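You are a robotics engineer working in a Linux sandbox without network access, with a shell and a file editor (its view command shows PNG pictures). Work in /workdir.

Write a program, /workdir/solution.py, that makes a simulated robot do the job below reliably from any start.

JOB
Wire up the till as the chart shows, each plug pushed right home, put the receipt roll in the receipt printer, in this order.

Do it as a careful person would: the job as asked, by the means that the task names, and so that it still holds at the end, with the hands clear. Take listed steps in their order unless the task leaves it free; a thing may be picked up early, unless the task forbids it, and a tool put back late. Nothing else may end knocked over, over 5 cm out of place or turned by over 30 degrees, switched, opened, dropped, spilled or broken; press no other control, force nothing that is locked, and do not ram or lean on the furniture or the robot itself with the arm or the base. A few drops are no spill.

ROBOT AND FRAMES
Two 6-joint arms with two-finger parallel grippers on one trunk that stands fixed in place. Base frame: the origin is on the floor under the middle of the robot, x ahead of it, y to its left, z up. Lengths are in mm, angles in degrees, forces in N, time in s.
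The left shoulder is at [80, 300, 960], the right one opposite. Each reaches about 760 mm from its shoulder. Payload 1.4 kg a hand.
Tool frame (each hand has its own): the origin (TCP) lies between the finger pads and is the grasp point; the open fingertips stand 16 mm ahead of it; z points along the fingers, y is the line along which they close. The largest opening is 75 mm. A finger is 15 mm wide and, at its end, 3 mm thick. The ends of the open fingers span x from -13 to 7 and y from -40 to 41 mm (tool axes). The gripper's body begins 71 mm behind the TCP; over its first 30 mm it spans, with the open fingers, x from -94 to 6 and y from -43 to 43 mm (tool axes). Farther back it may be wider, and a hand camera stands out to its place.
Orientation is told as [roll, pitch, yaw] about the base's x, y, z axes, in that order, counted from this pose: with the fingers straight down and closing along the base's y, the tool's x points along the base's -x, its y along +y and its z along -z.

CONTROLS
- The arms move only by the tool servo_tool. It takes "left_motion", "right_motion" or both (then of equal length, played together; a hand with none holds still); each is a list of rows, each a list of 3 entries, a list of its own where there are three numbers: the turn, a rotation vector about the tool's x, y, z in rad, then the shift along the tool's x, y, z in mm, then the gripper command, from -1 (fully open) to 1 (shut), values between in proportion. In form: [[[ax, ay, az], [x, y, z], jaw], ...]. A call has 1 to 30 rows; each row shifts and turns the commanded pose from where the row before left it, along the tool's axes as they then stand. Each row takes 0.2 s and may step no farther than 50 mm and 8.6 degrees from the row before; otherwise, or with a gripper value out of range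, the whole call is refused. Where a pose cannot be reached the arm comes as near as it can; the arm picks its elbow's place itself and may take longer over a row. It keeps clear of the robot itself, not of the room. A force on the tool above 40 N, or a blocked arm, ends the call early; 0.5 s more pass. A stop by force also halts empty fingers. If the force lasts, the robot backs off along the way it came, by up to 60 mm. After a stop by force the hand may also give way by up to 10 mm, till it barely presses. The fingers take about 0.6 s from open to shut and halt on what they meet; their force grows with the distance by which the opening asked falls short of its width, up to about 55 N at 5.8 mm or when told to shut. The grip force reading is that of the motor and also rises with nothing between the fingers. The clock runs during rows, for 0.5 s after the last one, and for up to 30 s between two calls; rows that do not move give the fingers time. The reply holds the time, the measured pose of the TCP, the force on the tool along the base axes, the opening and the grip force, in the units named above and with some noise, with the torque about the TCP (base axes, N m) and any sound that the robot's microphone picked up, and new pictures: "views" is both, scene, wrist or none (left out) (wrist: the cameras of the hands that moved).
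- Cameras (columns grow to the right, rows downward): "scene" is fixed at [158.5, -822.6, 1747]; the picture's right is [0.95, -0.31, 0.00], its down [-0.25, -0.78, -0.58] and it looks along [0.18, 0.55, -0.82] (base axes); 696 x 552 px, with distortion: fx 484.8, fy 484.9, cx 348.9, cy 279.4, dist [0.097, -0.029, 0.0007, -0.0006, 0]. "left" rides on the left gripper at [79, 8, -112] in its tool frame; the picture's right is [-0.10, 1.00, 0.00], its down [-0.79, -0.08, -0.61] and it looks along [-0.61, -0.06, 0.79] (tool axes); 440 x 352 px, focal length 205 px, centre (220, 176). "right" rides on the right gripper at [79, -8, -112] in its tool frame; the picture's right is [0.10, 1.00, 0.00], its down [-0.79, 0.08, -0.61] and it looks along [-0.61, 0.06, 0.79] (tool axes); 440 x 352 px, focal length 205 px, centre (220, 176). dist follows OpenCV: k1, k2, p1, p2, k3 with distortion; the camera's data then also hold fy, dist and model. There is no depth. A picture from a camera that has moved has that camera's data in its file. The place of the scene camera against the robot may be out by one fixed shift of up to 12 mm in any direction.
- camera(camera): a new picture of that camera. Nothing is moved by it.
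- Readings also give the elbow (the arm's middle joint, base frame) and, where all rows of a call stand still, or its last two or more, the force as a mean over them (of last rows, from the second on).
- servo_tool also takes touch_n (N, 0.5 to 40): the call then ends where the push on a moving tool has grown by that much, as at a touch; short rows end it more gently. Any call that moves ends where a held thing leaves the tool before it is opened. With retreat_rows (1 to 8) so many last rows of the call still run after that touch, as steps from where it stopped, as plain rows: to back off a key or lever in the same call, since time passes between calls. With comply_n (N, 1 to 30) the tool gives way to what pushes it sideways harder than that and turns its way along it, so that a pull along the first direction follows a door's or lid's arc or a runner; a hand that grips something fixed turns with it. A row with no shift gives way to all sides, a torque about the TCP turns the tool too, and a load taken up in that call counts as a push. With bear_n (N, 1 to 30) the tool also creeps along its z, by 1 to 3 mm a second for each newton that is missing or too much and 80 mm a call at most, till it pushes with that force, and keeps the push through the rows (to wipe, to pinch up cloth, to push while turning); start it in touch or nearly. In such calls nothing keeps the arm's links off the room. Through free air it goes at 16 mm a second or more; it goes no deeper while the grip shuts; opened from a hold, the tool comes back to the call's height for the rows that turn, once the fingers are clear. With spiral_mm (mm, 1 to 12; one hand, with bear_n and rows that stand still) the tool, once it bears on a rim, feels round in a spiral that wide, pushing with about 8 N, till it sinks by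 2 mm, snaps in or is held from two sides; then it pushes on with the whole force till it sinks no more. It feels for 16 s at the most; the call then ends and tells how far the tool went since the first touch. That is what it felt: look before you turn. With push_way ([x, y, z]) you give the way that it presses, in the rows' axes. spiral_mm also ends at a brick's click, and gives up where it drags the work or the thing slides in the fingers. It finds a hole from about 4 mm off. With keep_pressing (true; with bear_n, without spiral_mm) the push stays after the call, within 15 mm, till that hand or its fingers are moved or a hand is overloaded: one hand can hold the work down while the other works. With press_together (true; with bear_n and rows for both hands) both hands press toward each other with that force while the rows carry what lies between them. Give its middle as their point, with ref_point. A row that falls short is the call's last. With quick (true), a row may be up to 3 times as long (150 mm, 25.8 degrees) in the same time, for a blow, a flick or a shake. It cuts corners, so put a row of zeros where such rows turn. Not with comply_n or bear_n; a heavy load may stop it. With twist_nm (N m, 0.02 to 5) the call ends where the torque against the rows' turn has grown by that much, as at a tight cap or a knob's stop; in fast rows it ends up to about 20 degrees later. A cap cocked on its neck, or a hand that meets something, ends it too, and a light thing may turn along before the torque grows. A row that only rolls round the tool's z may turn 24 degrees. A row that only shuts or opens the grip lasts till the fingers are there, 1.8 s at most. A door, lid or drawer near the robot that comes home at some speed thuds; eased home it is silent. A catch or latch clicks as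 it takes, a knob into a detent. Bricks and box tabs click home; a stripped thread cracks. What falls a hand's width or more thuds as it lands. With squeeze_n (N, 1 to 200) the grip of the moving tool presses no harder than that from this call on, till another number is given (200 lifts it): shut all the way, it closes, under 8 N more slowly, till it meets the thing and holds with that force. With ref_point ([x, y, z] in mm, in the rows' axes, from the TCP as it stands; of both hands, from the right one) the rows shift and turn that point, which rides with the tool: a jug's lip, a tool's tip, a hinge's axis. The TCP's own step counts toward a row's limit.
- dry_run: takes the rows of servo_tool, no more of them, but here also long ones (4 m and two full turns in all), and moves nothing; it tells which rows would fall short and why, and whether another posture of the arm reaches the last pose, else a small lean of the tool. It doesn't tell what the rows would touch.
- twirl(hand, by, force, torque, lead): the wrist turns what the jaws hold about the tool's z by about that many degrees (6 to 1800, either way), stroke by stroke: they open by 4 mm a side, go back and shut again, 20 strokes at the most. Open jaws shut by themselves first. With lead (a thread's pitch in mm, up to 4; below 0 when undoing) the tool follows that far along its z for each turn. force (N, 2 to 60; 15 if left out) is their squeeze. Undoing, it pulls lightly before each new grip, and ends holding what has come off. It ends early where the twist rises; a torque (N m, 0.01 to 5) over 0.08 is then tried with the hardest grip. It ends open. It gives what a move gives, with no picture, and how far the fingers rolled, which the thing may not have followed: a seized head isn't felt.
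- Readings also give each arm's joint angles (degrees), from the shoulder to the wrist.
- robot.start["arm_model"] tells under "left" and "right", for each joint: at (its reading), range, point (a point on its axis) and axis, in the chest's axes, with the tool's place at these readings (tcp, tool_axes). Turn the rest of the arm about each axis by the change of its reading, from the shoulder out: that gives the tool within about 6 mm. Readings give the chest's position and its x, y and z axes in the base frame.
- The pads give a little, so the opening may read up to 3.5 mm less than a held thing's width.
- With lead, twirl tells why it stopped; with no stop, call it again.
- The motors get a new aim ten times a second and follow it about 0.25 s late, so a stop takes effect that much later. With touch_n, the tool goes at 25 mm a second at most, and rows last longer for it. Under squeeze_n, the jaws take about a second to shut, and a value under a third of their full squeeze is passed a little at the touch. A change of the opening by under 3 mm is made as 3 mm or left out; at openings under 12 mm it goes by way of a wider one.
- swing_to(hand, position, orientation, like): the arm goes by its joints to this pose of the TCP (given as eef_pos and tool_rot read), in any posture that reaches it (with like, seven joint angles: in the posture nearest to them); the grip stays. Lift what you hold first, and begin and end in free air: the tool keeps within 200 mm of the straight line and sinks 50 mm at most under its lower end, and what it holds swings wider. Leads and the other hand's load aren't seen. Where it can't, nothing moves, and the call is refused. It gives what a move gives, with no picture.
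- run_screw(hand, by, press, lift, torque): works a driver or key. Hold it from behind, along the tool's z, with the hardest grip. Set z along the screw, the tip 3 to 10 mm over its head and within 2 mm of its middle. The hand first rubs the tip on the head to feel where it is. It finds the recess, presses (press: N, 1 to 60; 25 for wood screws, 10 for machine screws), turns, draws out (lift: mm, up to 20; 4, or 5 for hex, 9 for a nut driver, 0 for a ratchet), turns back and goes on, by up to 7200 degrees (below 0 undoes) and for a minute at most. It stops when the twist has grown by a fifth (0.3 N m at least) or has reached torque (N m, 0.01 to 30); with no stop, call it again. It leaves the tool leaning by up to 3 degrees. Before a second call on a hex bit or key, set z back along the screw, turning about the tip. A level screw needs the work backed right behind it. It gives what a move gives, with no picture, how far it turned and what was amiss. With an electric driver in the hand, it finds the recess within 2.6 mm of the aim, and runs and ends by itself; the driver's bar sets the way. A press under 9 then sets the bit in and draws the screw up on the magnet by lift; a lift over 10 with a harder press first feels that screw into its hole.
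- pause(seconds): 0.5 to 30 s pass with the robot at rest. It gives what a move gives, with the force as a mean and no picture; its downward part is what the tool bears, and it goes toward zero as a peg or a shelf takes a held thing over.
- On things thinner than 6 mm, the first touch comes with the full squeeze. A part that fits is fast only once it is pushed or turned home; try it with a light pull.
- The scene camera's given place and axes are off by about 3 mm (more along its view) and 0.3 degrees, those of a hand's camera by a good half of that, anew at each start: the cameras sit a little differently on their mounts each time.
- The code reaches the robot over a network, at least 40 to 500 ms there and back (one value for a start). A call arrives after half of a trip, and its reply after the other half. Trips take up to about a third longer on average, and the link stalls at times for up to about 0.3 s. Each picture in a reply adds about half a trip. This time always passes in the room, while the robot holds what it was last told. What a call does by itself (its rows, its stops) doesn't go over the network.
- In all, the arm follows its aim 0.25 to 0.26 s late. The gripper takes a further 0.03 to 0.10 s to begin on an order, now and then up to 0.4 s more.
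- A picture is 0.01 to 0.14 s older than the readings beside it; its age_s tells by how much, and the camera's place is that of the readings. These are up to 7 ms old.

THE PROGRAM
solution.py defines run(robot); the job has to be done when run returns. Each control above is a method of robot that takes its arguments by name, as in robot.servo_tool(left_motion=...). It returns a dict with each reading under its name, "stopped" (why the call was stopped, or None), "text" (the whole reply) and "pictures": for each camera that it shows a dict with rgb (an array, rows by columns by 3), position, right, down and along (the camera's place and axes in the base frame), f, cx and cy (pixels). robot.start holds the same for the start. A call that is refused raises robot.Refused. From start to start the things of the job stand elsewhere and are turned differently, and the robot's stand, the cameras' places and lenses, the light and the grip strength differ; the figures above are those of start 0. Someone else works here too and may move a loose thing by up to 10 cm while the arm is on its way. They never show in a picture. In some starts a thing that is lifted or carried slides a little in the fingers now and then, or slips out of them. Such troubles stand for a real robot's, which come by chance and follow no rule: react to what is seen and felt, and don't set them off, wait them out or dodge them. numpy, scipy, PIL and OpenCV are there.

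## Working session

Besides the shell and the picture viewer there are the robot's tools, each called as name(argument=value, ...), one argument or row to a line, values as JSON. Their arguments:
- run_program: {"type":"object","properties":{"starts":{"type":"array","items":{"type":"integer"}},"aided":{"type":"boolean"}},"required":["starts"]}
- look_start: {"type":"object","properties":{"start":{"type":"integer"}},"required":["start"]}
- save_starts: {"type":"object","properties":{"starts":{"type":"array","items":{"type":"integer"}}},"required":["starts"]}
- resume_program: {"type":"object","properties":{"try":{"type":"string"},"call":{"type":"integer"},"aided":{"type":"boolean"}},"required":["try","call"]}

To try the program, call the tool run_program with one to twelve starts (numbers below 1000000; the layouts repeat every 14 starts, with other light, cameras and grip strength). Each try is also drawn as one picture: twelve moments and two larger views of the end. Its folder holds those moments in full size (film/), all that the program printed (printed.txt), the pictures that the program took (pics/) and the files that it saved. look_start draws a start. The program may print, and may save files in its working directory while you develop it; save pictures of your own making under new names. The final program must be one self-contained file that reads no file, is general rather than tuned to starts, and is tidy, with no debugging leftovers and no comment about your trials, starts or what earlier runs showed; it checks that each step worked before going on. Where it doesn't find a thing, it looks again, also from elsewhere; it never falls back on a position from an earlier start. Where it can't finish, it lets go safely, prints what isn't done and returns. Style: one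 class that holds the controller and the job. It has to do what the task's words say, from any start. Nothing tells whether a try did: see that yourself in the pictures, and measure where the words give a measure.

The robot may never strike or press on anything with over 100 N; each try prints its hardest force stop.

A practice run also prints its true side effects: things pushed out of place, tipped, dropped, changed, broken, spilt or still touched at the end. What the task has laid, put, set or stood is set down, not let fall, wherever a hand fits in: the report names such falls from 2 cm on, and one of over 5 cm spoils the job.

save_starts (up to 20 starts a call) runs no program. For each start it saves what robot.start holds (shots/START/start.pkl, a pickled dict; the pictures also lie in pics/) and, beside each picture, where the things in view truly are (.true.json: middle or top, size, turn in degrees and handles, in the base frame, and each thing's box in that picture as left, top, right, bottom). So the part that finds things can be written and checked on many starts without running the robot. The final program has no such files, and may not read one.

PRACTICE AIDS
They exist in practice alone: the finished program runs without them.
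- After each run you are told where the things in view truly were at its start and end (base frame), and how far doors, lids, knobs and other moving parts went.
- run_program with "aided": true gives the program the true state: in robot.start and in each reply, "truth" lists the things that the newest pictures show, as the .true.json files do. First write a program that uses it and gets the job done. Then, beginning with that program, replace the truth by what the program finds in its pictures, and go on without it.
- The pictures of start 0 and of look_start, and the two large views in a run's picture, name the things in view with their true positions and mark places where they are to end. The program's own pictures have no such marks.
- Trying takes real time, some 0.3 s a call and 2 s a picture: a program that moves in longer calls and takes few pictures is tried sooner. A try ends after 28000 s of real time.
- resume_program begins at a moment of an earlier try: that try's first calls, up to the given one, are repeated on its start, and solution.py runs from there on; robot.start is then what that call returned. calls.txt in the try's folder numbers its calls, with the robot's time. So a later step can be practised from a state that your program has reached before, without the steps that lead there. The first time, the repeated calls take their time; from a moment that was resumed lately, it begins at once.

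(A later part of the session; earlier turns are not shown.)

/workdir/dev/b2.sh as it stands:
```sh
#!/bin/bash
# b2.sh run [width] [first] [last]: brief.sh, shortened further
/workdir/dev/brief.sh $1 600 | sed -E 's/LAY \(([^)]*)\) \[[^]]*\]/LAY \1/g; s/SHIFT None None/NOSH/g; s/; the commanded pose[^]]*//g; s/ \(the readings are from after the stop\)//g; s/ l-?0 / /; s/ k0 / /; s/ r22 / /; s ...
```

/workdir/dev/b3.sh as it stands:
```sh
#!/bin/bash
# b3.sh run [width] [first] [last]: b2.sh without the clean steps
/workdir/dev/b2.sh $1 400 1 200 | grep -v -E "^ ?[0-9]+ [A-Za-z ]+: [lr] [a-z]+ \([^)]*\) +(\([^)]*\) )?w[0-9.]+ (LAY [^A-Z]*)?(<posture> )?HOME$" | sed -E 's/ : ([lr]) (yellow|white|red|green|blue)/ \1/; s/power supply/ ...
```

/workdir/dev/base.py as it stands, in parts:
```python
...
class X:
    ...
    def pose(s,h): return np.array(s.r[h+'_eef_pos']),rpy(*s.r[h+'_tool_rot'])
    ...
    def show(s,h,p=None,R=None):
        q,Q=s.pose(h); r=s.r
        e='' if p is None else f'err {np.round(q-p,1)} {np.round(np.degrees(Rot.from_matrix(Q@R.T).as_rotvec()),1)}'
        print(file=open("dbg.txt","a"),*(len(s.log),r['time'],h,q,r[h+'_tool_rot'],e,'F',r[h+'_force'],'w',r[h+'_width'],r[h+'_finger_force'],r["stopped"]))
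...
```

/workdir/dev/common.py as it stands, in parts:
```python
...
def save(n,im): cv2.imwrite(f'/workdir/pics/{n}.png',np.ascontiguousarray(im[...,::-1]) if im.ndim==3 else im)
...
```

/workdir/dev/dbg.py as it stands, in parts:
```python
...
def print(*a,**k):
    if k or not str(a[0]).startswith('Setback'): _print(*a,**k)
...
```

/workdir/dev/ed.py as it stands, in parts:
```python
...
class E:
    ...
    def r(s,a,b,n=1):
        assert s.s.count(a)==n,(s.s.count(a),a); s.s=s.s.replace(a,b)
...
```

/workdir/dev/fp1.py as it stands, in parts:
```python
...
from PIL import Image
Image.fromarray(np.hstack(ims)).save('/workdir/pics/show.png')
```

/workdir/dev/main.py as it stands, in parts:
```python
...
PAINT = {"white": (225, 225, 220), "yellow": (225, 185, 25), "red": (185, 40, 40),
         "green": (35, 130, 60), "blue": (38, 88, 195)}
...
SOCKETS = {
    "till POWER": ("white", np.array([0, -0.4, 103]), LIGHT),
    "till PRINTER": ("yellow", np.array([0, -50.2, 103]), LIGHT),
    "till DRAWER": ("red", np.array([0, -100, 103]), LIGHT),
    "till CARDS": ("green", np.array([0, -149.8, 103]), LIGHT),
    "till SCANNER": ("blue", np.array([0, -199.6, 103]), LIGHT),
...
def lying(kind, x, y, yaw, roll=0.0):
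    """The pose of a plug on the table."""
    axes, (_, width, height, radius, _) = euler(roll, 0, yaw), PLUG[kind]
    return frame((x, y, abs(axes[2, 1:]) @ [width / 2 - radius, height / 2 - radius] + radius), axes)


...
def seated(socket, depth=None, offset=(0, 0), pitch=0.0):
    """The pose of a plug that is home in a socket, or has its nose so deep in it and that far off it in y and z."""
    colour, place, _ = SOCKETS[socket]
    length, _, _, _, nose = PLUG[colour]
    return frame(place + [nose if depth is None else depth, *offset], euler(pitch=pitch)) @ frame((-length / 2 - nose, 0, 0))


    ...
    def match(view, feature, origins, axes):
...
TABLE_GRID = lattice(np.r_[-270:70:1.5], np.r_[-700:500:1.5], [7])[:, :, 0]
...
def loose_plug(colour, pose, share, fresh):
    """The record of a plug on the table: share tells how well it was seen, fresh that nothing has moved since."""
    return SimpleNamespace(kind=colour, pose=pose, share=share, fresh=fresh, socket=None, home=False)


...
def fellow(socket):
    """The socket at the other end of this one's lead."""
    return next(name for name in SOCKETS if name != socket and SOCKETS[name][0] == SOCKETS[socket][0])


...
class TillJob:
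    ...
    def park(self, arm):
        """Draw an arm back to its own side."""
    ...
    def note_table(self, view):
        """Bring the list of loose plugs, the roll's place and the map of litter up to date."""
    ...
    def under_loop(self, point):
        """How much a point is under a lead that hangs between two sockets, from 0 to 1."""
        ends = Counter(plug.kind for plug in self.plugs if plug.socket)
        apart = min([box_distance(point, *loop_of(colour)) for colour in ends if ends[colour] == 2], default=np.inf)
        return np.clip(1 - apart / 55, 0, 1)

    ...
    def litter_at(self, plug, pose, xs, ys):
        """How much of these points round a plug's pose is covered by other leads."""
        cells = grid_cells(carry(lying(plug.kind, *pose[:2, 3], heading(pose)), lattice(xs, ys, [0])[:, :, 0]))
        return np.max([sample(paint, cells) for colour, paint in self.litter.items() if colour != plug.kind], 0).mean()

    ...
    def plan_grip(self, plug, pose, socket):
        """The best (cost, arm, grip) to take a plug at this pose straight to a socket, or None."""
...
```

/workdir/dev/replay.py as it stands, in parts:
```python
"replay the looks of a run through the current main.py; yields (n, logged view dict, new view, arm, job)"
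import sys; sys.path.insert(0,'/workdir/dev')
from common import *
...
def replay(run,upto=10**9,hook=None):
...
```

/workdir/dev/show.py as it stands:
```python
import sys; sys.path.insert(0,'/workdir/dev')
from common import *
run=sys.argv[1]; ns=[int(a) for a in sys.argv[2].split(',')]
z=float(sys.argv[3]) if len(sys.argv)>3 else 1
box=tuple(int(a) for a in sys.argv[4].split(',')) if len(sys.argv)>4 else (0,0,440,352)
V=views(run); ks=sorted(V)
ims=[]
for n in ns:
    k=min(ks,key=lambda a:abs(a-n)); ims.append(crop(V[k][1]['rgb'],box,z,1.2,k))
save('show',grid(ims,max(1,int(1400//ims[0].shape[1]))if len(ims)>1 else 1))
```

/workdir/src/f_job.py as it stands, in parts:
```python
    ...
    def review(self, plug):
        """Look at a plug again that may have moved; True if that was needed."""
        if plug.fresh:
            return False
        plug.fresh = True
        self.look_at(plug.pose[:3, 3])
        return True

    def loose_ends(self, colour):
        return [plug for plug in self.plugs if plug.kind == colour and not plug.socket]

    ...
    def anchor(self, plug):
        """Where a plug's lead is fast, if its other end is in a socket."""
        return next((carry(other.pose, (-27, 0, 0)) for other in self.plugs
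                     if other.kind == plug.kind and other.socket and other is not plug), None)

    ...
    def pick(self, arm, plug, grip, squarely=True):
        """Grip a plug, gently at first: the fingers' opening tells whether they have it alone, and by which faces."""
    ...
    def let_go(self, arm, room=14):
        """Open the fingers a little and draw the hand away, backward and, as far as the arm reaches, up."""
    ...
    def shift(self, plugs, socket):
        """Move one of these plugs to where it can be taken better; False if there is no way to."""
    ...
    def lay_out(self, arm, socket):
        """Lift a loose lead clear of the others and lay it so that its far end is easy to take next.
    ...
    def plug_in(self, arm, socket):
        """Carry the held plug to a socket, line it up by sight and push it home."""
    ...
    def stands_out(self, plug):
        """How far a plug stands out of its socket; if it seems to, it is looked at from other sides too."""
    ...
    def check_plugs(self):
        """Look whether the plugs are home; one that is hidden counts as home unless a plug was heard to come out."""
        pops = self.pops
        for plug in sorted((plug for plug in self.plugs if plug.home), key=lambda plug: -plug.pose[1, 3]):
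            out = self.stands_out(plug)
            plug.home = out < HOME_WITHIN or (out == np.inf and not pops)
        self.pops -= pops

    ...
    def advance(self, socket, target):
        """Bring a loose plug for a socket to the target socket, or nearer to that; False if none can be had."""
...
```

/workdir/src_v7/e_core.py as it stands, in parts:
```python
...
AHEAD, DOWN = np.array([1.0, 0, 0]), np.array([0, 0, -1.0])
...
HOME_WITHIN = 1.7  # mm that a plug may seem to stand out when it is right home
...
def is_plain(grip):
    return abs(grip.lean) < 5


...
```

View /workdir/runs/041_start240/film.png

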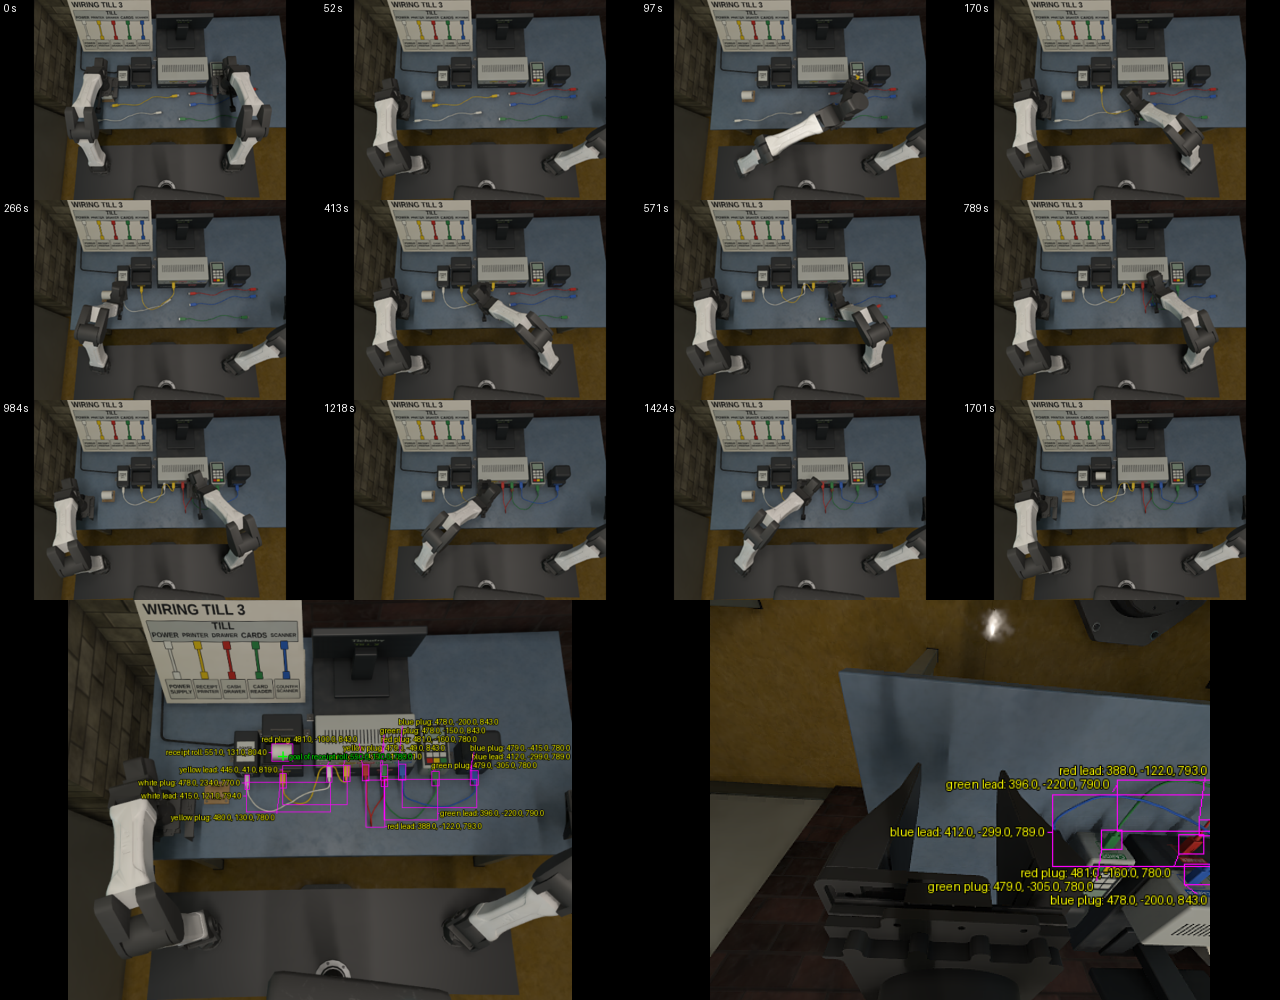

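```bash
cd /workdir && cat dev/st.py; cat dev/fake.py | head -60; awk '$1>=68 && $1<=104' runs/041_start240/dbg.txt | grep -E "table|WORK|LAY|picked" | cut -c1-200; ls runs/041_start240/*.pkl
```

```text
from t3 import *
CAMERA=(82,0,-116)
import pickle,traceback
def state(run,n):
    j=TillJob.__new__(TillJob); vars(j).update(pickle.load(open('/workdir/runs/%s/state_%d.pkl'%(run,n),'rb'))); return j
def hand6(T):
    T=T@frame(axes=FINGERS_DOWN); return np.r_[T[:3,3],Rotation.from_matrix(T[:3,:3]).as_euler('xyz',degrees=True)].round(1)
"planning check without the simulator: true plug poses, nominal arms"
from t3 import *; import sys
def job(i):
    s=load(i); j=TillJob(SimpleNamespace(start=s)); j.rough=j.till=true_station(i)
    j.plugs=[SimpleNamespace(kind=c,pose=p,socket=None,share=1,fresh=True) for c,p in tplugs(i)]
    j.roll=SimpleNamespace(kind='roll',pose=frame((-45.8,325.3,29)))
    def follow(arm,poses,pace=30):
        for p in poses: arm.joints=j.joints_for(arm,p,arm.joints,1)
    j.follow=follow; j.drive=lambda *a,**k:True; j.review=lambda p:False; j.search=lambda f,*a:f()
    for a in j.arms: a.ready=True; a.opening=a.width=3; j.park(a)
    return j
def g4(g): return ('(t%g l%g k%g r%g s%g u%g)'%tuple(g)).replace('t43 ','').replace('l0 ','').replace('l-0 ','').replace('k0 ','').replace('r22 ','').replace('s-3 ','').replace('u0','').replace('()','')
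def p3(T): return '%.0f,%.0f'%(*T[:2,3],)
if __name__=='__main__':
  for i in map(int,sys.argv[1:]):
    j=job(i); t=time.time(); out=[]
    def pick(arm,plug,grip,**k):
        j.turn_to(arm); h=grip_pose(plug.kind,plug.pose,grip); j.travel(arm,j.hover(h),130); j.follow(arm,[h]); arm.width=15; j.note_grip(arm,plug); out.append(arm.name[0]+g4(grip))
    def plug_in(arm,so):
        p=arm.held; p.cant=0; j.travel(arm,j.stand_off(arm,so,j.in_hand(arm)),max(SOCKETS[so][1][2]+25,95),j.slack_pull(arm)); p.socket=so; p.pose=seated(so); arm.held=None
        e=j.loose_ends(p.kind); out.append(('>'+p3(e[0].pose) if e else '|') if so.startswith('till') or e else 'NOLAY')
    def lay_down(arm,places,roll): arm.held.pose=places[0]; arm.held=None; out.append('SHIFT'); j.follow(arm,[shifted(j.hand(arm),[0,0,50])])
    lw=j.laying_way
    def laying_way(arm,so,pl):
        r=lw(arm,so,pl)
        if r: P=r[2]@j.in_hand(arm); out.append('[z%.0f y%.0f]'%(P[2,3],heading(P)))
        return r
    j.laying_way=laying_way
    j.pick,j.plug_in,j.lay_down=pick,plug_in,lay_down; j.draw_back=lambda arm:j.follow(arm,[shifted(j.hand(arm),[-35,0,0])])
    j.choose_order()
    for so in j.open_sockets():
        try:
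            for _ in range(4):
                if so in j.open_sockets(): j.work_on(so)
        except Setback as e:
            out.append('FAIL %s %s'%(so,e))
            for a in j.arms: a.held=None
        if len(sys.argv)==2: print(so,round(time.time()-t),*out,flush=True); out.clear()
    print(i,round(time.time()-t),*out)
  73   table w(-185 379 7 / 94)1.0 g(-185 -103 6 / 91)0.9? b(-101 -167 6 / 97)0.9? r(-35 -167 6 / 92)0.8? r(-15 -518 6 / -86)0.8? b(-57 -514 6 / -82)0.8? g(-179 -452 5 / -89)0.8? w(-146 113 6 / 83)0.6
  73 WORK power supply : l white (-185 379 7 / 94) (t43 l0 k0 r22 s-3 u0)
  81   picked w 11.90 prior [7.2 -0.0 -8.3 0.0 -3.7 -0.0]
  81 LAY (-110 -30 6 / -70) [421, 0, -40, 20]
 102   table g(-185 -105 5 / 91)1.0 b(-101 -170 5 / 98)1.0 r(-35 -172 7 / 93)0.9 w(-76 -24 6 / -54)0.7 r(-15 -518 6 / -86)0.7? b(-57 -514 6 / -82)0.7? g(-179 -452 5 / -89)0.7? roll (-47 326 29 / -1)
 102 WORK till POWER : r white (-76 -24 6 / -54) (t43 l0 k12 r12 s-3 u0)
runs/041_start240/log.pkl
runs/041_start240/state_421.pkl
runs/041_start240/state_428.pkl
```

```bash
cd /workdir/dev && sed -i 's/socket=None,share=1,fresh=True/socket=None,share=1,fresh=True,home=False/; s/p.socket=so; p.pose=seated(so)/p.socket=so; p.home=True; p.pose=seated(so)/' fake.py && cat > lo1.py <<'EOF'
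"replay up to a call, rebuilding the litter, then show the lay-out ratings"
import sys; sys.path.insert(0,'/workdir/dev')
from replay import *
import re
run,n,kind,socket=sys.argv[1],int(sys.argv[2]),sys.argv[3],sys.argv[4]
tab={int(l.split()[0]) for l in open('/workdir/runs/%s/dbg.txt'%run) if '  table' in l}
for d,v,b,j in replay(run,n):
    for p in j.plugs: p.share,p.fresh,p.home=1,True,bool(p.socket)
    if d['n'] in tab: j.note_table(v)
for a in j.arms: a.ready=True
j.follow=lambda arm,poses,pace=0:None; j.travel=lambda *a:None
for a in j.arms: j.park(a)
far=loose_plug(kind,None,.5,False); j.plugs=[p for p in j.plugs if p.kind!=kind]
for x in (-110,-135,-150,-162,-185):
    place=lying(kind,x,SOCKETS[socket][1][1]-(325+.55*x),-70); far.pose=place
    litter=sum(100*j.litter_at(far,place,np.r_[-40:41:8],np.r_[-w:w+1:3]) for w in (21,39))
    p=j.plan_grip(far,place,fellow(socket))
    print(x,'litter %.0f loop %.2f'%(litter,j.under_loop(place[:3,3])),p and (round(p[0]),p[1].name,tuple(p[2])))
im=np.zeros(TABLE_GRID.shape,np.uint8)+90
for c in PAINT: im[j.litter[c]>.5]=PAINT[c]
from PIL import Image
Image.fromarray(im[::-1,::-1]).resize((1200,340)).save('/workdir/pics/show.png')
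EOF
OMP_NUM_THREADS=1 python lo1.py 041_start240 80 white "power supply"
```

```text
-110 litter 2 loop 1.00 (62, 'left', (43, np.float64(0.0), 12, 22, -3, 0))
-135 litter 8 loop 1.00 None
-150 litter 9 loop 1.00 (67, 'left', (43, np.float64(0.0), 0, 22, -3, 0))
-162 litter 8 loop 0.84 None
-185 litter 3 loop 0.42 (29, 'left', (43, np.float64(0.0), 0, 22, -3, 0))
```

View /workdir/pics/show.png

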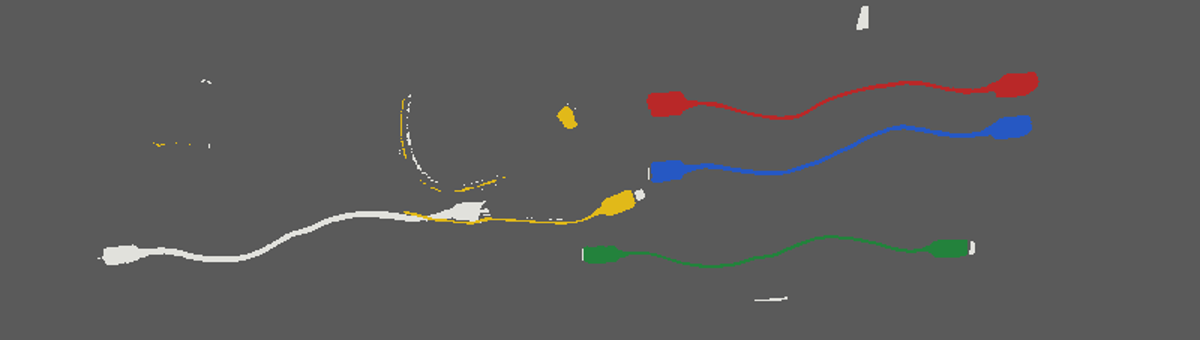

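```bash
cd /workdir && python - <<'EOF'
import glob,re,collections
for f in sorted(glob.glob('runs/0[1-4][0-9]_start*/dbg.txt')):
    run=f.split('/')[1]
    if int(run[:3])<17: continue
    L=open(f).read().split('\n'); ev=[]; 
    for l in L:
        m=re.match(r'\s*(\d+)\s+out (.*) (\S+) (\S+)$',l)
        if m: ev.append((int(m[1]),'out',m[2],float(m[3]),float(m[4])))
        elif 'heard' in l and ('pop' in l or 'snap' in l): ev.append((int(l.split()[0]),'pop' if 'pop' in l else 'snap'))
        elif 'MISSED' in l: ev.append((int(l.split()[0]),'M'))
    i=0; out=[]
    while i<len(ev):
        if ev[i][1]=='out':
            k=i
            while k+1<len(ev) and ev[k+1][1]=='out' and ev[k+1][2]==ev[i][2] and k-i<2: k+=1
            g=ev[i:k+1]
            if min(e[3] for e in g)>1.7 and min(e[3] for e in g)<99:
                prev=[e[1] for e in ev[:i] if e[1]!='out'][-1:]; nxt=[e[1] for e in ev[k:] if e[1]!='out'][:2]
                out.append('%s %s<%s>%s'%(g[0][2][-7:],prev,' '.join('%.1f/%.2f'%e[3:] for e in g),nxt))
            i=k
        i+=1
    if out: print(run,*out[:3])
EOF
```

```text
017_start105  supply ['snap']<2.3/0.84>['M', 'snap']
021_start140  drawer ['snap']<3.2/1.00>['snap', 'snap']  drawer ['snap']<1.7/1.00>[]
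021_start143 printer ['pop']<2.9/0.82>['snap', 'snap'] printer ['snap']<2.1/1.00>[]
023_start156 l POWER ['snap']<2.3/0.48>['snap', 'snap']
023_start167 l POWER ['snap']<1.7/0.84>['snap', 'snap']
027_start185  drawer ['snap']<2.1/0.92>['snap', 'snap']
027_start187 l POWER ['snap']<3.0/0.66>['snap', 'pop']
027_start193  drawer ['snap']<2.0/0.98>['snap', 'snap']
029_start23 scanner ['snap']<2.3/0.70>['M', 'pop']  DRAWER ['snap']<1.8/1.00 2.2/1.00 2.1/1.00>['M', 'pop']
029_start37  DRAWER ['snap']<3.0/1.00 2.8/1.00 3.0/1.00>['M', 'pop']
029_start51 scanner ['snap']<2.1/0.80>['snap']
032_start23 PRINTER ['pop']<1.8/0.95 1.9/0.95 2.3/1.00>['M', 'pop']
032_start37 l POWER ['snap']<3.9/0.70>['snap', 'snap']
032_start79 l CARDS ['snap']<2.6/0.88 2.2/0.80 2.8/0.93>['M', 'pop']
033_start79 PRINTER ['pop']<2.5/0.93 2.0/0.82 2.4/1.00>['M', 'pop'] PRINTER ['pop']<2.6/0.90 3.6/0.95 2.0/0.84>['M', 'pop'] PRINTER ['pop']<3.5/0.67 5.0/0.75 2.4/0.67>['M', 'pop']
035_start23 scanner ['snap']<5.1/0.71>['M', 'pop'] scanner ['snap']<2.1/0.87>['M', 'pop']
035_start37 scanner ['snap']<2.7/0.74>['pop', 'pop']
035_start9 scanner ['snap']<3.1/0.70>['snap', 'pop'] scanner ['snap']<2.7/0.52>['M', 'pop']
039_start211  drawer ['M']<4.5/1.00 4.6/1.00 4.7/0.98>['snap', 'snap']
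039_start220  DRAWER ['M']<5.7/1.00 5.3/1.00 5.6/1.00>['snap', 'snap']
040_start225  DRAWER ['M']<5.1/1.00 5.3/1.00 5.4/0.98>['snap', 'snap']
040_start229  drawer ['M']<3.9/1.00 4.1/1.00 4.0/0.98>['snap', 'snap']
041_start240 l POWER ['snap']<inf/0.39 2.1/0.60 inf/0.35>['M', 'pop'] l POWER ['snap']<7.5/0.75 2.6/0.50 3.5/0.47>['M', 'pop'] l POWER ['snap']<7.7/0.78 2.8/0.62 2.9/0.57>['M', 'pop']
```

```bash
cd /workdir && awk '$1>=256 && $1<=345' runs/041_start238/dbg.txt | grep -v table | cut -c1-130 | head -40; cd dev;  OMP_NUM_THREADS=1 python show.py 041_start238 258,262,266,278,285,293 1.5 70,40,370,260 >/dev/null
```

```text
 256 HOME till CARDS
 258   look r marks 5 [-108.7 -457.3 167.2 -0.2 -20.2 -0.1] corr [-0.4 0.4 -0.2]
 258 SHIFT (-70 -457 6 / -83) 0
 258 WORK scanner : r blue (-19 -457 6 / -83) (t20 l34 k20 r12 s0 u0)
 260   look r marks 1 [-58.0 -435.1 93.3 35.3 -16.3 -74.8] corr [-1.1 -0.5 -1.8]
 264   look r marks 1 [-27.1 -458.1 40.9 35.6 -16.6 -77.3] corr [0.9 1.5 -0.9]
 271   look r marks 1 [-27.3 -459.1 43.7 35.9 -16.8 -77.1] corr [0.1 0.2 -0.6]
 274 SETBACK scanner : the fingers missed a blue plug [26.0, 0.0]
 278   look r marks 5 [-113.3 -456.0 157.0 0.7 -18.7 -0.4] corr [-1.4 -1.4 -0.9]
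 278 SHIFT None None
 278 SHIFT None None
 278 RAKE (-9 -456 7 / -79)
 280   look r marks 1 [-50.1 -448.5 70.0 31.2 -17.0 -99.8] corr [0.0 1.2 -0.4]
 285   look r marks 5 [-109.4 -457.4 168.0 -0.5 -20.5 -0.2] corr [-0.9 -0.9 0.2]
 285 SHIFT (-70 -457 6 / -84) 0
 285 WORK scanner : r blue (-19 -457 6 / -84) (t0 l34 k0 r12 s0 u0)
 287   look r marks 1 [-53.3 -428.3 94.2 34.1 -0.1 -83.3] corr [0.6 1.7 0.2]
 291   look r marks 1 [-27.5 -458.2 42.4 33.8 -0.1 -86.3] corr [0.2 0.7 -0.3]
 294 SETBACK scanner : the fingers missed a blue plug [26.0, 0.0]
 298   look r marks 5 [-111.0 -456.9 158.9 0.5 -19.2 -0.3] corr [-1.3 -0.6 -1.2]
 298 SHIFT None None
 298 SHIFT None None
 298 RAKE (-8 -456 6 / -83)
 300   look r marks 1 [-49.1 -450.5 72.2 31.0 -17.2 -100.2] corr [-1.4 -1.6 -0.4]
 306   look r marks 5 [-110.2 -456.8 167.2 -0.2 -20.3 -0.3] corr [-0.6 -0.7 0.4]
 306 SHIFT (-70 -457 6 / -84) 0
 306 WORK scanner : r blue (-18 -457 6 / -84) (t20 l34 k0 r12 s0 u0)
 308   look r marks 1 [-51.2 -432.9 91.5 35.5 -16.7 -95.4] corr [-0.6 -1.0 -0.0]
 311   look r marks 1 [-26.6 -454.7 43.4 35.9 -16.2 -97.5] corr [0.6 1.4 -0.3]
 314 SETBACK scanner : the fingers missed a blue plug [26.0, 0.0]
 318   look r marks 5 [-110.2 -458.4 168.1 -0.5 -20.1 -0.1] corr [-0.2 -0.6 0.2]
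 318 SHIFT None None
 318 SHIFT None None
 318 RAKE (-8 -457 7 / -81)
 320   look r marks 1 [-48.4 -450.4 71.3 31.4 -17.5 -100.4] corr [-0.5 -0.9 -0.0]
 326   look r marks 5 [-109.1 -457.0 168.3 -0.5 -20.4 -0.2] corr [-0.4 -0.4 0.4]
 326 SHIFT (-70 -457 6 / -84) 0
 326 WORK scanner : r blue (-20 -457 6 / -84) (t20 l26 k0 r12 s0 u0)
 328   look r marks 1 [-50.5 -431.0 92.7 27.5 -18.4 -93.4] corr [-0.7 -0.7 -0.0]
 332   look r marks 1 [-24.7 -455.4 41.9 27.6 -17.9 -95.9] corr [0.5 1.5 -0.5]
```

View /workdir/pics/show.png

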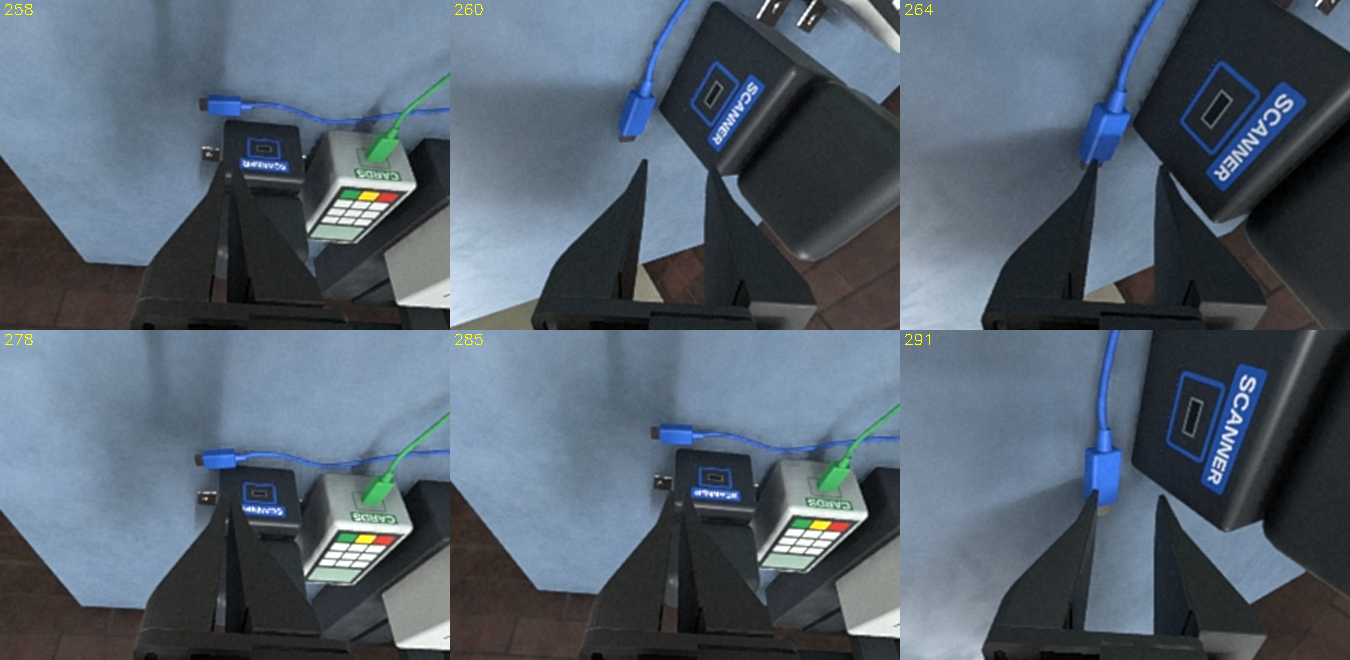

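```bash
cd /workdir && cat > /tmp/e4.py <<'EOF'
import sys; sys.path.insert(0,'/workdir/dev')
from ed import E
with E('src/f_job.py') as e:
    e.r('''        plug.socket, plug.pose = socket, seated(socket)
        self.let_go(arm)
''','''        plug.socket, plug.pose = socket, seated(socket)
        self.litter[plug.kind][:] = 0
        self.let_go(arm)
''')
    e.d('advance','''    def advance(self, socket, target):
        """Bring a loose plug for a socket to the target socket, or nearer to that; False if none can be had."""
        plans = [(self.plan_grip(plug, plug.pose, target), plug) for plug in self.loose_ends(SOCKETS[socket][0])]
        plans.sort(key=lambda item: item[0][0] if item[0] else 50 + 40 * self.under_loop(item[1].pose[:3, 3]))
        (plan, plug), plugs = plans[0], [plug for _, plug in plans]
        if self.review(plug):
            return True
        both_loose = self.anchor(plug) is None
        if not both_loose and self.under_loop(plug.pose[:3, 3] - 30 * AHEAD) == 1 and self.setbacks[plug.kind] < 2:
            return False  # lifted from there, it might hook the lead that hangs over it
        cornered = [plug for plug in plugs if plug.pose[0, 3] > -50 and both_loose and not plan]
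        moves = [lambda: self.shift(plugs, target), lambda: any(map(self.rake, cornered))][::-1 if self.boldness == 1 else 1]
        if not (plan and (is_plain(plan[2]) or self.boldness)) and any(move() for move in moves):
            self.setbacks[socket] += 0.5
            return True
        if plan:
            _, arm, grip = plan
            self.pick(arm, plug, grip)
            self.plug_in(arm, self.lay_out(arm, target) if both_loose else target)
        return bool(plan)
''')
    e.d('check_plugs','''    def check_plugs(self):
        """Look whether the plugs are home. Each has snapped in, so unless one was heard to come out, it takes a clear gap."""
        pops = self.pops
        for plug in sorted((plug for plug in self.plugs if plug.home), key=lambda plug: -plug.pose[1, 3]):
            out = self.stands_out(plug)
            plug.home = out < HOME_WITHIN or not (pops or CLEAR_GAP < out < np.inf)
        self.pops -= pops
''')
with E('src/e_core.py') as e:
    e.r('''HOME_WITHIN = 1.7  # mm that a plug may seem to stand out when it is right home
''','''HOME_WITHIN, CLEAR_GAP = 1.7, 3.5  # mm that a plug may seem to stand out: when it is home, and when its lead pulls it askew
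''')
EOF
python /tmp/e4.py && ./build.sh none.py && cd dev && OMP_NUM_THREADS=1 timeout 550 python fake.py 0 2 3 5 6 11 2>&1 | cut -c1-420
```

```text
0 26 l(t35 l18 s0 ) SHIFT l [z421 y-50] >-135,-71 r | l(t35 s-10 ) [z421 y-0] >-162,-1 r(k12 ) | r(t48.5 s-10 ) [z400 y20] >-135,-411 r | r [z421 y20] >-135,-556 r | r(t0 l18 r12 s0 ) SHIFT r(t48.5 k12 ) [z421 y-25] >-135,-666 r |
2 20 l(k-12 s1 ) [z421 y-25] >-135,-121 r(k12 ) | l [z421 y20] >-162,-1 l | r(t20 l-18 s0 ) SHIFT r(t48.5 k-12 s-10 ) [z400 y20] >-135,-411 r | r [z400 y20] >-135,-556 r | r(t48.5 k12 ) [z400 y-0] >-135,-666 r |
3 18 l(k-12 ) [z421 y-25] >-135,-121 r(k12 ) | l(k-12 ) [z421 y20] >-162,-1 l | r(t35 l-18 s0 ) SHIFT r(t48.5 k-12 s-10 ) [z400 y20] >-135,-411 r | r [z400 y20] >-135,-556 r | r(t48.5 k12 ) [z400 y-0] >-135,-666 r |
5 21 l [z421 y-25] >-135,-71 r(k12 ) | r(k-12 ) [z400 y45] >-162,-1 r(t35 k12 ) | r(t48.5 k12 s-10 ) [z400 y20] >-135,-411 r | r [z421 y0] >-135,-556 r | r(t48.5 k12 ) [z421 y-0] >-135,-666 r |
6 22 l(t20 k180 r12 s0 ) SHIFT r [z400 y45] >-135,-121 r(k12 ) | l(t27 k-12 s-10 ) [z421 y-0] >-162,-1 l | r(t48.5 k-12 s-10 ) [z400 y20] >-135,-411 r | r [z421 y20] >-135,-556 r | r(t48.5 ) [z421 y-0] >-135,-666 r |
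11 20 l [z421 y0] >-135,-121 l | l(k-12 ) [z400 y20] >-162,-1 l | r(t48.5 k12 s-10 ) [z400 y45] >-135,-411 r | r [z400 y20] >-135,-556 r | r(t20 l10 s0 ) SHIFT r(t48.5 ) [z400 y0] >-135,-666 r |
```

run_program(
  starts=[233,247,254,268],
)

```text
start 233: the program ran to its end; ended at 1841 s after 553 calls; force stops 1, the hardest at 40 N; side effects: none; picture: runs/042_start233/film.png
truly, at the start (base frame, mm): white lead middle [303.0, 418.0, 744.0]; white plug middle [393.0, 269.0, 746.0], turned -146.0 degrees; white plug middle [222.0, 572.0, 746.0], turned 30.0 degrees; yellow lead middle [284.0, 453.0, 743.0]; yellow plug middle [433.0, 362.0, 747.0], turned -122.0 degrees; yellow plug middle [136.0, 546.0, 747.0], turned 55.0 degrees; red lead middle [571.0, 170.0, 743.0]; red plug middle [447.0, 295.0, 747.0], turned 45.0 degrees; red plug middle [694.0, 46.0, 747.0], turned -135.0 degrees; green lead middle [472.0, 138.0, 743.0]; green plug middle [339.0, 250.0, 745.0], turned 50.0 degrees; green plug middle [605.0, 27.0, 745.0], turned -130.0 degrees; blue lead middle [573.0, 72.0, 743.0]; blue plug middle [471.0, 214.0, 745.0], turned 34.0 degrees; blue plug middle [664.0, -74.0, 745.0], turned -146.0 degrees; receipt roll middle [159.0, 619.0, 769.0], turned 45.0 degrees
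truly, at the end (base frame, mm): white lead middle [283.0, 446.0, 789.0]; white plug middle [243.0, 575.0, 770.0], turned -45.0 degrees; white plug middle [409.0, 409.0, 843.0], turned -45.0 degrees; yellow lead middle [317.0, 385.0, 799.0]; yellow plug middle [446.0, 375.0, 843.0], turned -45.0 degrees; yellow plug middle [318.0, 502.0, 780.0], turned -45.0 degrees; red lead middle [437.0, 252.0, 791.0]; red plug middle [481.0, 340.0, 843.0], turned -45.0 degrees; red plug middle [523.0, 297.0, 780.0], turned -45.0 degrees; green lead middle [500.0, 197.0, 799.0]; green plug middle [624.0, 194.0, 780.0], turned -46.0 degrees; green plug middle [515.0, 303.0, 843.0], turned -45.0 degrees; blue lead middle [517.0, 147.0, 773.0]; blue plug middle [563.0, -11.0, 748.0], turned -135.0 degrees; blue plug middle [550.0, 268.0, 842.0], turned -45.0 degrees; receipt roll middle [159.0, 620.0, 769.0], turned 46.0 degrees
Not done: the scanner socket lacks its plug; the roll is not in the printer.

start 247: the program ran to its end; ended at 1492 s after 510 calls; force stops 0; side effects: none; picture: runs/042_start247/film.png
truly, at the start (base frame, mm): white lead middle [303.0, 418.0, 744.0]; white plug middle [393.0, 269.0, 746.0], turned -146.0 degrees; white plug middle [222.0, 572.0, 746.0], turned 30.0 degrees; yellow lead middle [284.0, 453.0, 743.0]; yellow plug middle [433.0, 362.0, 747.0], turned -122.0 degrees; yellow plug middle [136.0, 546.0, 747.0], turned 55.0 degrees; red lead middle [571.0, 170.0, 743.0]; red plug middle [447.0, 295.0, 747.0], turned 45.0 degrees; red plug middle [694.0, 46.0, 747.0], turned -135.0 degrees; green lead middle [472.0, 138.0, 743.0]; green plug middle [339.0, 250.0, 745.0], turned 50.0 degrees; green plug middle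 [605.0, 27.0, 745.0], turned -130.0 degrees; blue lead middle [573.0, 72.0, 743.0]; blue plug middle [471.0, 214.0, 745.0], turned 34.0 degrees; blue plug middle [664.0, -74.0, 745.0], turned -146.0 degrees; receipt roll middle [159.0, 619.0, 769.0], turned 45.0 degrees
truly, at the end (base frame, mm): white lead middle [281.0, 445.0, 790.0]; white plug middle [243.0, 575.0, 770.0], turned -44.0 degrees; white plug middle [409.0, 409.0, 842.0], turned -45.0 degrees; yellow lead middle [317.0, 384.0, 801.0]; yellow plug middle [446.0, 375.0, 843.0], turned -45.0 degrees; yellow plug middle [318.0, 502.0, 781.0], turned -44.0 degrees; red lead middle [448.0, 249.0, 784.0]; green lead middle [501.0, 194.0, 805.0]; green plug middle [624.0, 194.0, 780.0], turned -46.0 degrees; blue lead middle [571.0, 146.0, 796.0]; blue plug middle [702.0, 116.0, 780.0], turned 133.0 degrees; receipt roll middle [369.0, 552.0, 804.0], turned 45.0 degrees; receipt printer top [368.0, 552.0, 780.0], turned -45.0 degrees; wiring chart middle [446.0, 832.0, 873.0], turned -44.0 degrees
The till is wired up and the roll is in the printer.

start 254: the program ran to its end; ended at 929 s after 330 calls; force stops 0; side effects: none; picture: runs/042_start254/film.png
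truly, at the start (base frame, mm): white lead middle [327.0, 206.0, 743.0]; white plug middle [347.0, 33.0, 746.0], turned -173.0 degrees; white plug middle [307.0, 378.0, 746.0], turned 7.0 degrees; yellow lead middle [419.0, 111.0, 743.0]; yellow plug middle [445.0, -62.0, 747.0], turned -171.0 degrees; yellow plug middle [393.0, 285.0, 747.0], turned 8.0 degrees; red lead middle [469.0, -342.0, 743.0]; red plug middle [459.0, -167.0, 747.0], turned 3.0 degrees; red plug middle [479.0, -517.0, 747.0], turned -177.0 degrees; green lead middle [313.0, -277.0, 743.0]; green plug middle [310.0, -103.0, 745.0], turned 1.0 degrees; green plug middle [316.0, -450.0, 745.0], turned -179.0 degrees; blue lead middle [415.0, -340.0, 743.0]; blue plug middle [393.0, -168.0, 745.0], turned 7.0 degrees; blue plug middle [437.0, -512.0, 745.0], turned -173.0 degrees; receipt roll middle [450.0, 325.0, 769.0], turned 0.0 degrees
truly, at the end (base frame, mm): white lead middle [412.0, 119.0, 797.0]; white plug middle [479.0, 0.0, 843.0], turned -91.0 degrees; white plug middle [479.0, 235.0, 770.0], turned -90.0 degrees; yellow lead middle [397.0, 46.0, 795.0]; yellow plug middle [480.0, -50.0, 843.0], turned -90.0 degrees; yellow plug middle [481.0, 130.0, 780.0], turned -90.0 degrees; red lead middle [389.0, -122.0, 792.0]; red plug middle [481.0, -160.0, 780.0], turned -90.0 degrees; red plug middle [481.0, -100.0, 843.0], turned -90.0 degrees; green lead middle [396.0, -219.0, 788.0]; green plug middle [479.0, -150.0, 843.0], turned -90.0 degrees; green plug middle [479.0, -305.0, 780.0], turned -90.0 degrees; blue lead middle [413.0, -298.0, 788.0]; blue plug middle [479.0, -200.0, 843.0], turned -90.0 degrees; blue plug middle [479.0, -415.0, 780.0], turned -90.0 degrees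; receipt roll middle [551.0, 130.0, 804.0], turned 0.0 degrees
The till is wired up and the roll is in the printer.

start 268: the program ran to its end; ended at 979 s after 335 calls; force stops 0; side effects: none; picture: runs/042_start268/film.png
truly, at the start (base frame, mm): white lead middle [327.0, 206.0, 743.0]; white plug middle [347.0, 33.0, 746.0], turned -173.0 degrees; white plug middle [307.0, 378.0, 746.0], turned 7.0 degrees; yellow lead middle [419.0, 111.0, 743.0]; yellow plug middle [445.0, -62.0, 747.0], turned -171.0 degrees; yellow plug middle [393.0, 285.0, 747.0], turned 8.0 degrees; red lead middle [469.0, -342.0, 743.0]; red plug middle [459.0, -167.0, 747.0], turned 3.0 degrees; red plug middle [479.0, -517.0, 747.0], turned -177.0 degrees; green lead middle [313.0, -277.0, 743.0]; green plug middle [310.0, -103.0, 745.0], turned 1.0 degrees; green plug middle [316.0, -450.0, 745.0], turned -179.0 degrees; blue lead middle [415.0, -340.0, 743.0]; blue plug middle [393.0, -168.0, 745.0], turned 7.0 degrees; blue plug middle [437.0, -512.0, 745.0], turned -173.0 degrees; receipt roll middle [450.0, 325.0, 769.0], turned 0.0 degrees
truly, at the end (base frame, mm): white lead middle [412.0, 118.0, 796.0]; white plug middle [479.0, 0.0, 843.0], turned -90.0 degrees; white plug middle [478.0, 235.0, 769.0], turned -89.0 degrees; yellow lead middle [397.0, 46.0, 795.0]; yellow plug middle [481.0, -50.0, 843.0], turned -90.0 degrees; yellow plug middle [481.0, 130.0, 780.0], turned -90.0 degrees; red lead middle [388.0, -122.0, 792.0]; red plug middle [480.0, -160.0, 780.0], turned -90.0 degrees; red plug middle [481.0, -100.0, 843.0], turned -90.0 degrees; green lead middle [396.0, -220.0, 789.0]; green plug middle [479.0, -150.0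, 843.0], turned -90.0 degrees; green plug middle [478.0, -305.0, 780.0], turned -90.0 degrees; blue lead middle [413.0, -299.0, 788.0]; blue plug middle [478.0, -200.0, 843.0], turned -90.0 degrees; blue plug middle [479.0, -415.0, 780.0], turned -90.0 degrees; receipt roll middle [551.0, 130.0, 804.0], turned 0.0 degrees
The till is wired up and the roll is in the printer.
```

```bash
cd /workdir && rm -rf src_v7 && cp -r src src_v7; dev/b3.sh 042_start233 260 1 40; echo; dev/b3.sh 042_start247 260 1 40
```

```text
 48 POWER l (-132 -18/-68) (t43 k-12 s-3) < 40 N> w12.2 HOME
 157 DRAWER l (-111 -422/-72)  w15.1 HOME SH(-195 -402/-99)
 183 scanner l (-178 -522/-99) (t50 r14 s-45) w0.4
 198 scanner l (-215 -388/-141)  w15.8 LAY -150 -442/-70 HOME SH(-195 -387/-113) -35.00
 226 scanner r (-146 -417/-83)R-88 (t0 l34 k-20 s0) SB missed SH(-177 -388/-113) -35.00
 242 scanner r (-127 -418/-83)R-88 (t0 l34 k-20 s0) w9.9 SH(-195 -394/-122) -35.00
 261 scanner r (-173 -394/-92)R-88 (t0 l26 s0) w10.1
 278 scanner l (-191 -397/-99)  SB lies tipped SH(-195 -400/-133) 145.00
 281 scanner r (-194 -400/-103)R87 (t0 l-18 k180 s0) w10.1
 296 scanner l (-16 -200 103/0)  w16.2 <pop'> LAY -162 -436/-70 HOME SH(-182 -394/-119) -35.00
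 330 scanner r (-157 -424/-89)R-88 (t0 l-26 k180 r12 s0) SB is not where it was
 336 scanner l (-157 -427/-90)  SB lies tipped SH(-195 -392/-121) -35.00
 338 scanner r (-158 -422/-91)R-89 (t0 l26 k-20 s0) w10.9
 355 scanner l (-148 -426/-91)  SB lies tipped
 357 scanner l (-16 -200 103/0) (t35 s-7) w16.2 <pop'> LAY -135 -400/-70 M HOME SH(-195 -404/-116) -35.00
 399 scanner r (-137 -434/-86)R-89 (t0 l-34 k160 r12 s0) w10.3
 415 scanner l (-187 -408/-100) (t48.5 s-3) SB lies tipped SH(-195 -409/-132) 145.00
 418 scanner r (-190 -409/-102)R90 (t0 l18 s0) w10.1
 435 scanner l (-186 -415/-100)  SB lies tipped
 440 cr l (-91 -357/-91)  w15.8 LAY -135 -401/-70 SB sits askew in the fingers
 465 cr l (-66 -269/-11)  w16.0 LAY -135 -401/-70 HOME SH(-119 -371/-91)
 494 cr l (-169 -401/-61) (t35 r12 s0 u6.05) SB lies tipped
 496 cr l (-166 -401/-62)P13 (t43 r12 s1) SB missed
 553 END 1841.10 real 1234 cpu 196 {'scanner': 15, 'blue': 2, 'cr': 4}

 47 POWER l (-124 -17/-65) (t43 k-12 s1) w11.8 <blocked (outside)> <blocked (outside)> 74 STUCK M !! reseat out 2.54 0.95 out 3.69 0.83 out 2.84 0.67
 177 DRAWER l (-54 -344/-31)  SB otherface NOSH
 189 DRAWER l (-16 -160 40/0) (t48.5 s-10) w15.2 <pop'> LAY -110 -374/-70 HOME
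 220 DRAWER l (-114 -434/-78) (t48.5 s-3) w15.2 HOME SH(-195 -404/-100)
 244 scanner l (-178 -524/-100) (t50 r14 s-45) w0.0 SH(-111 -271/44)
 269 scanner l (-111 -181/74) (t0 k-20 s0) w16.3 SH(-83 -259/59)
 285 scanner l (-108 -259/59) (t0 k180 s0) w15.9 SH(-70 -254/60)
 300 scanner l (-81 -254/60) (t0 k180 s0) w15.9
 314 scanner l (-72 -249/60) (t20 k-12 r12 s-13) w15.9 LAY -162 -336/-70 M HOME
 385 scanner l (-16 -305 40/0) (t55 l-30 s-3) w18.9 <pop'> HOME
 490 roll (-45 325 31/-0) w57.0 509 BAY ok 0.89
 510 END 1492.40 real 1053 cpu 184 {'DRAWER': 2, 'red': 1, 'scanner': 3}
```

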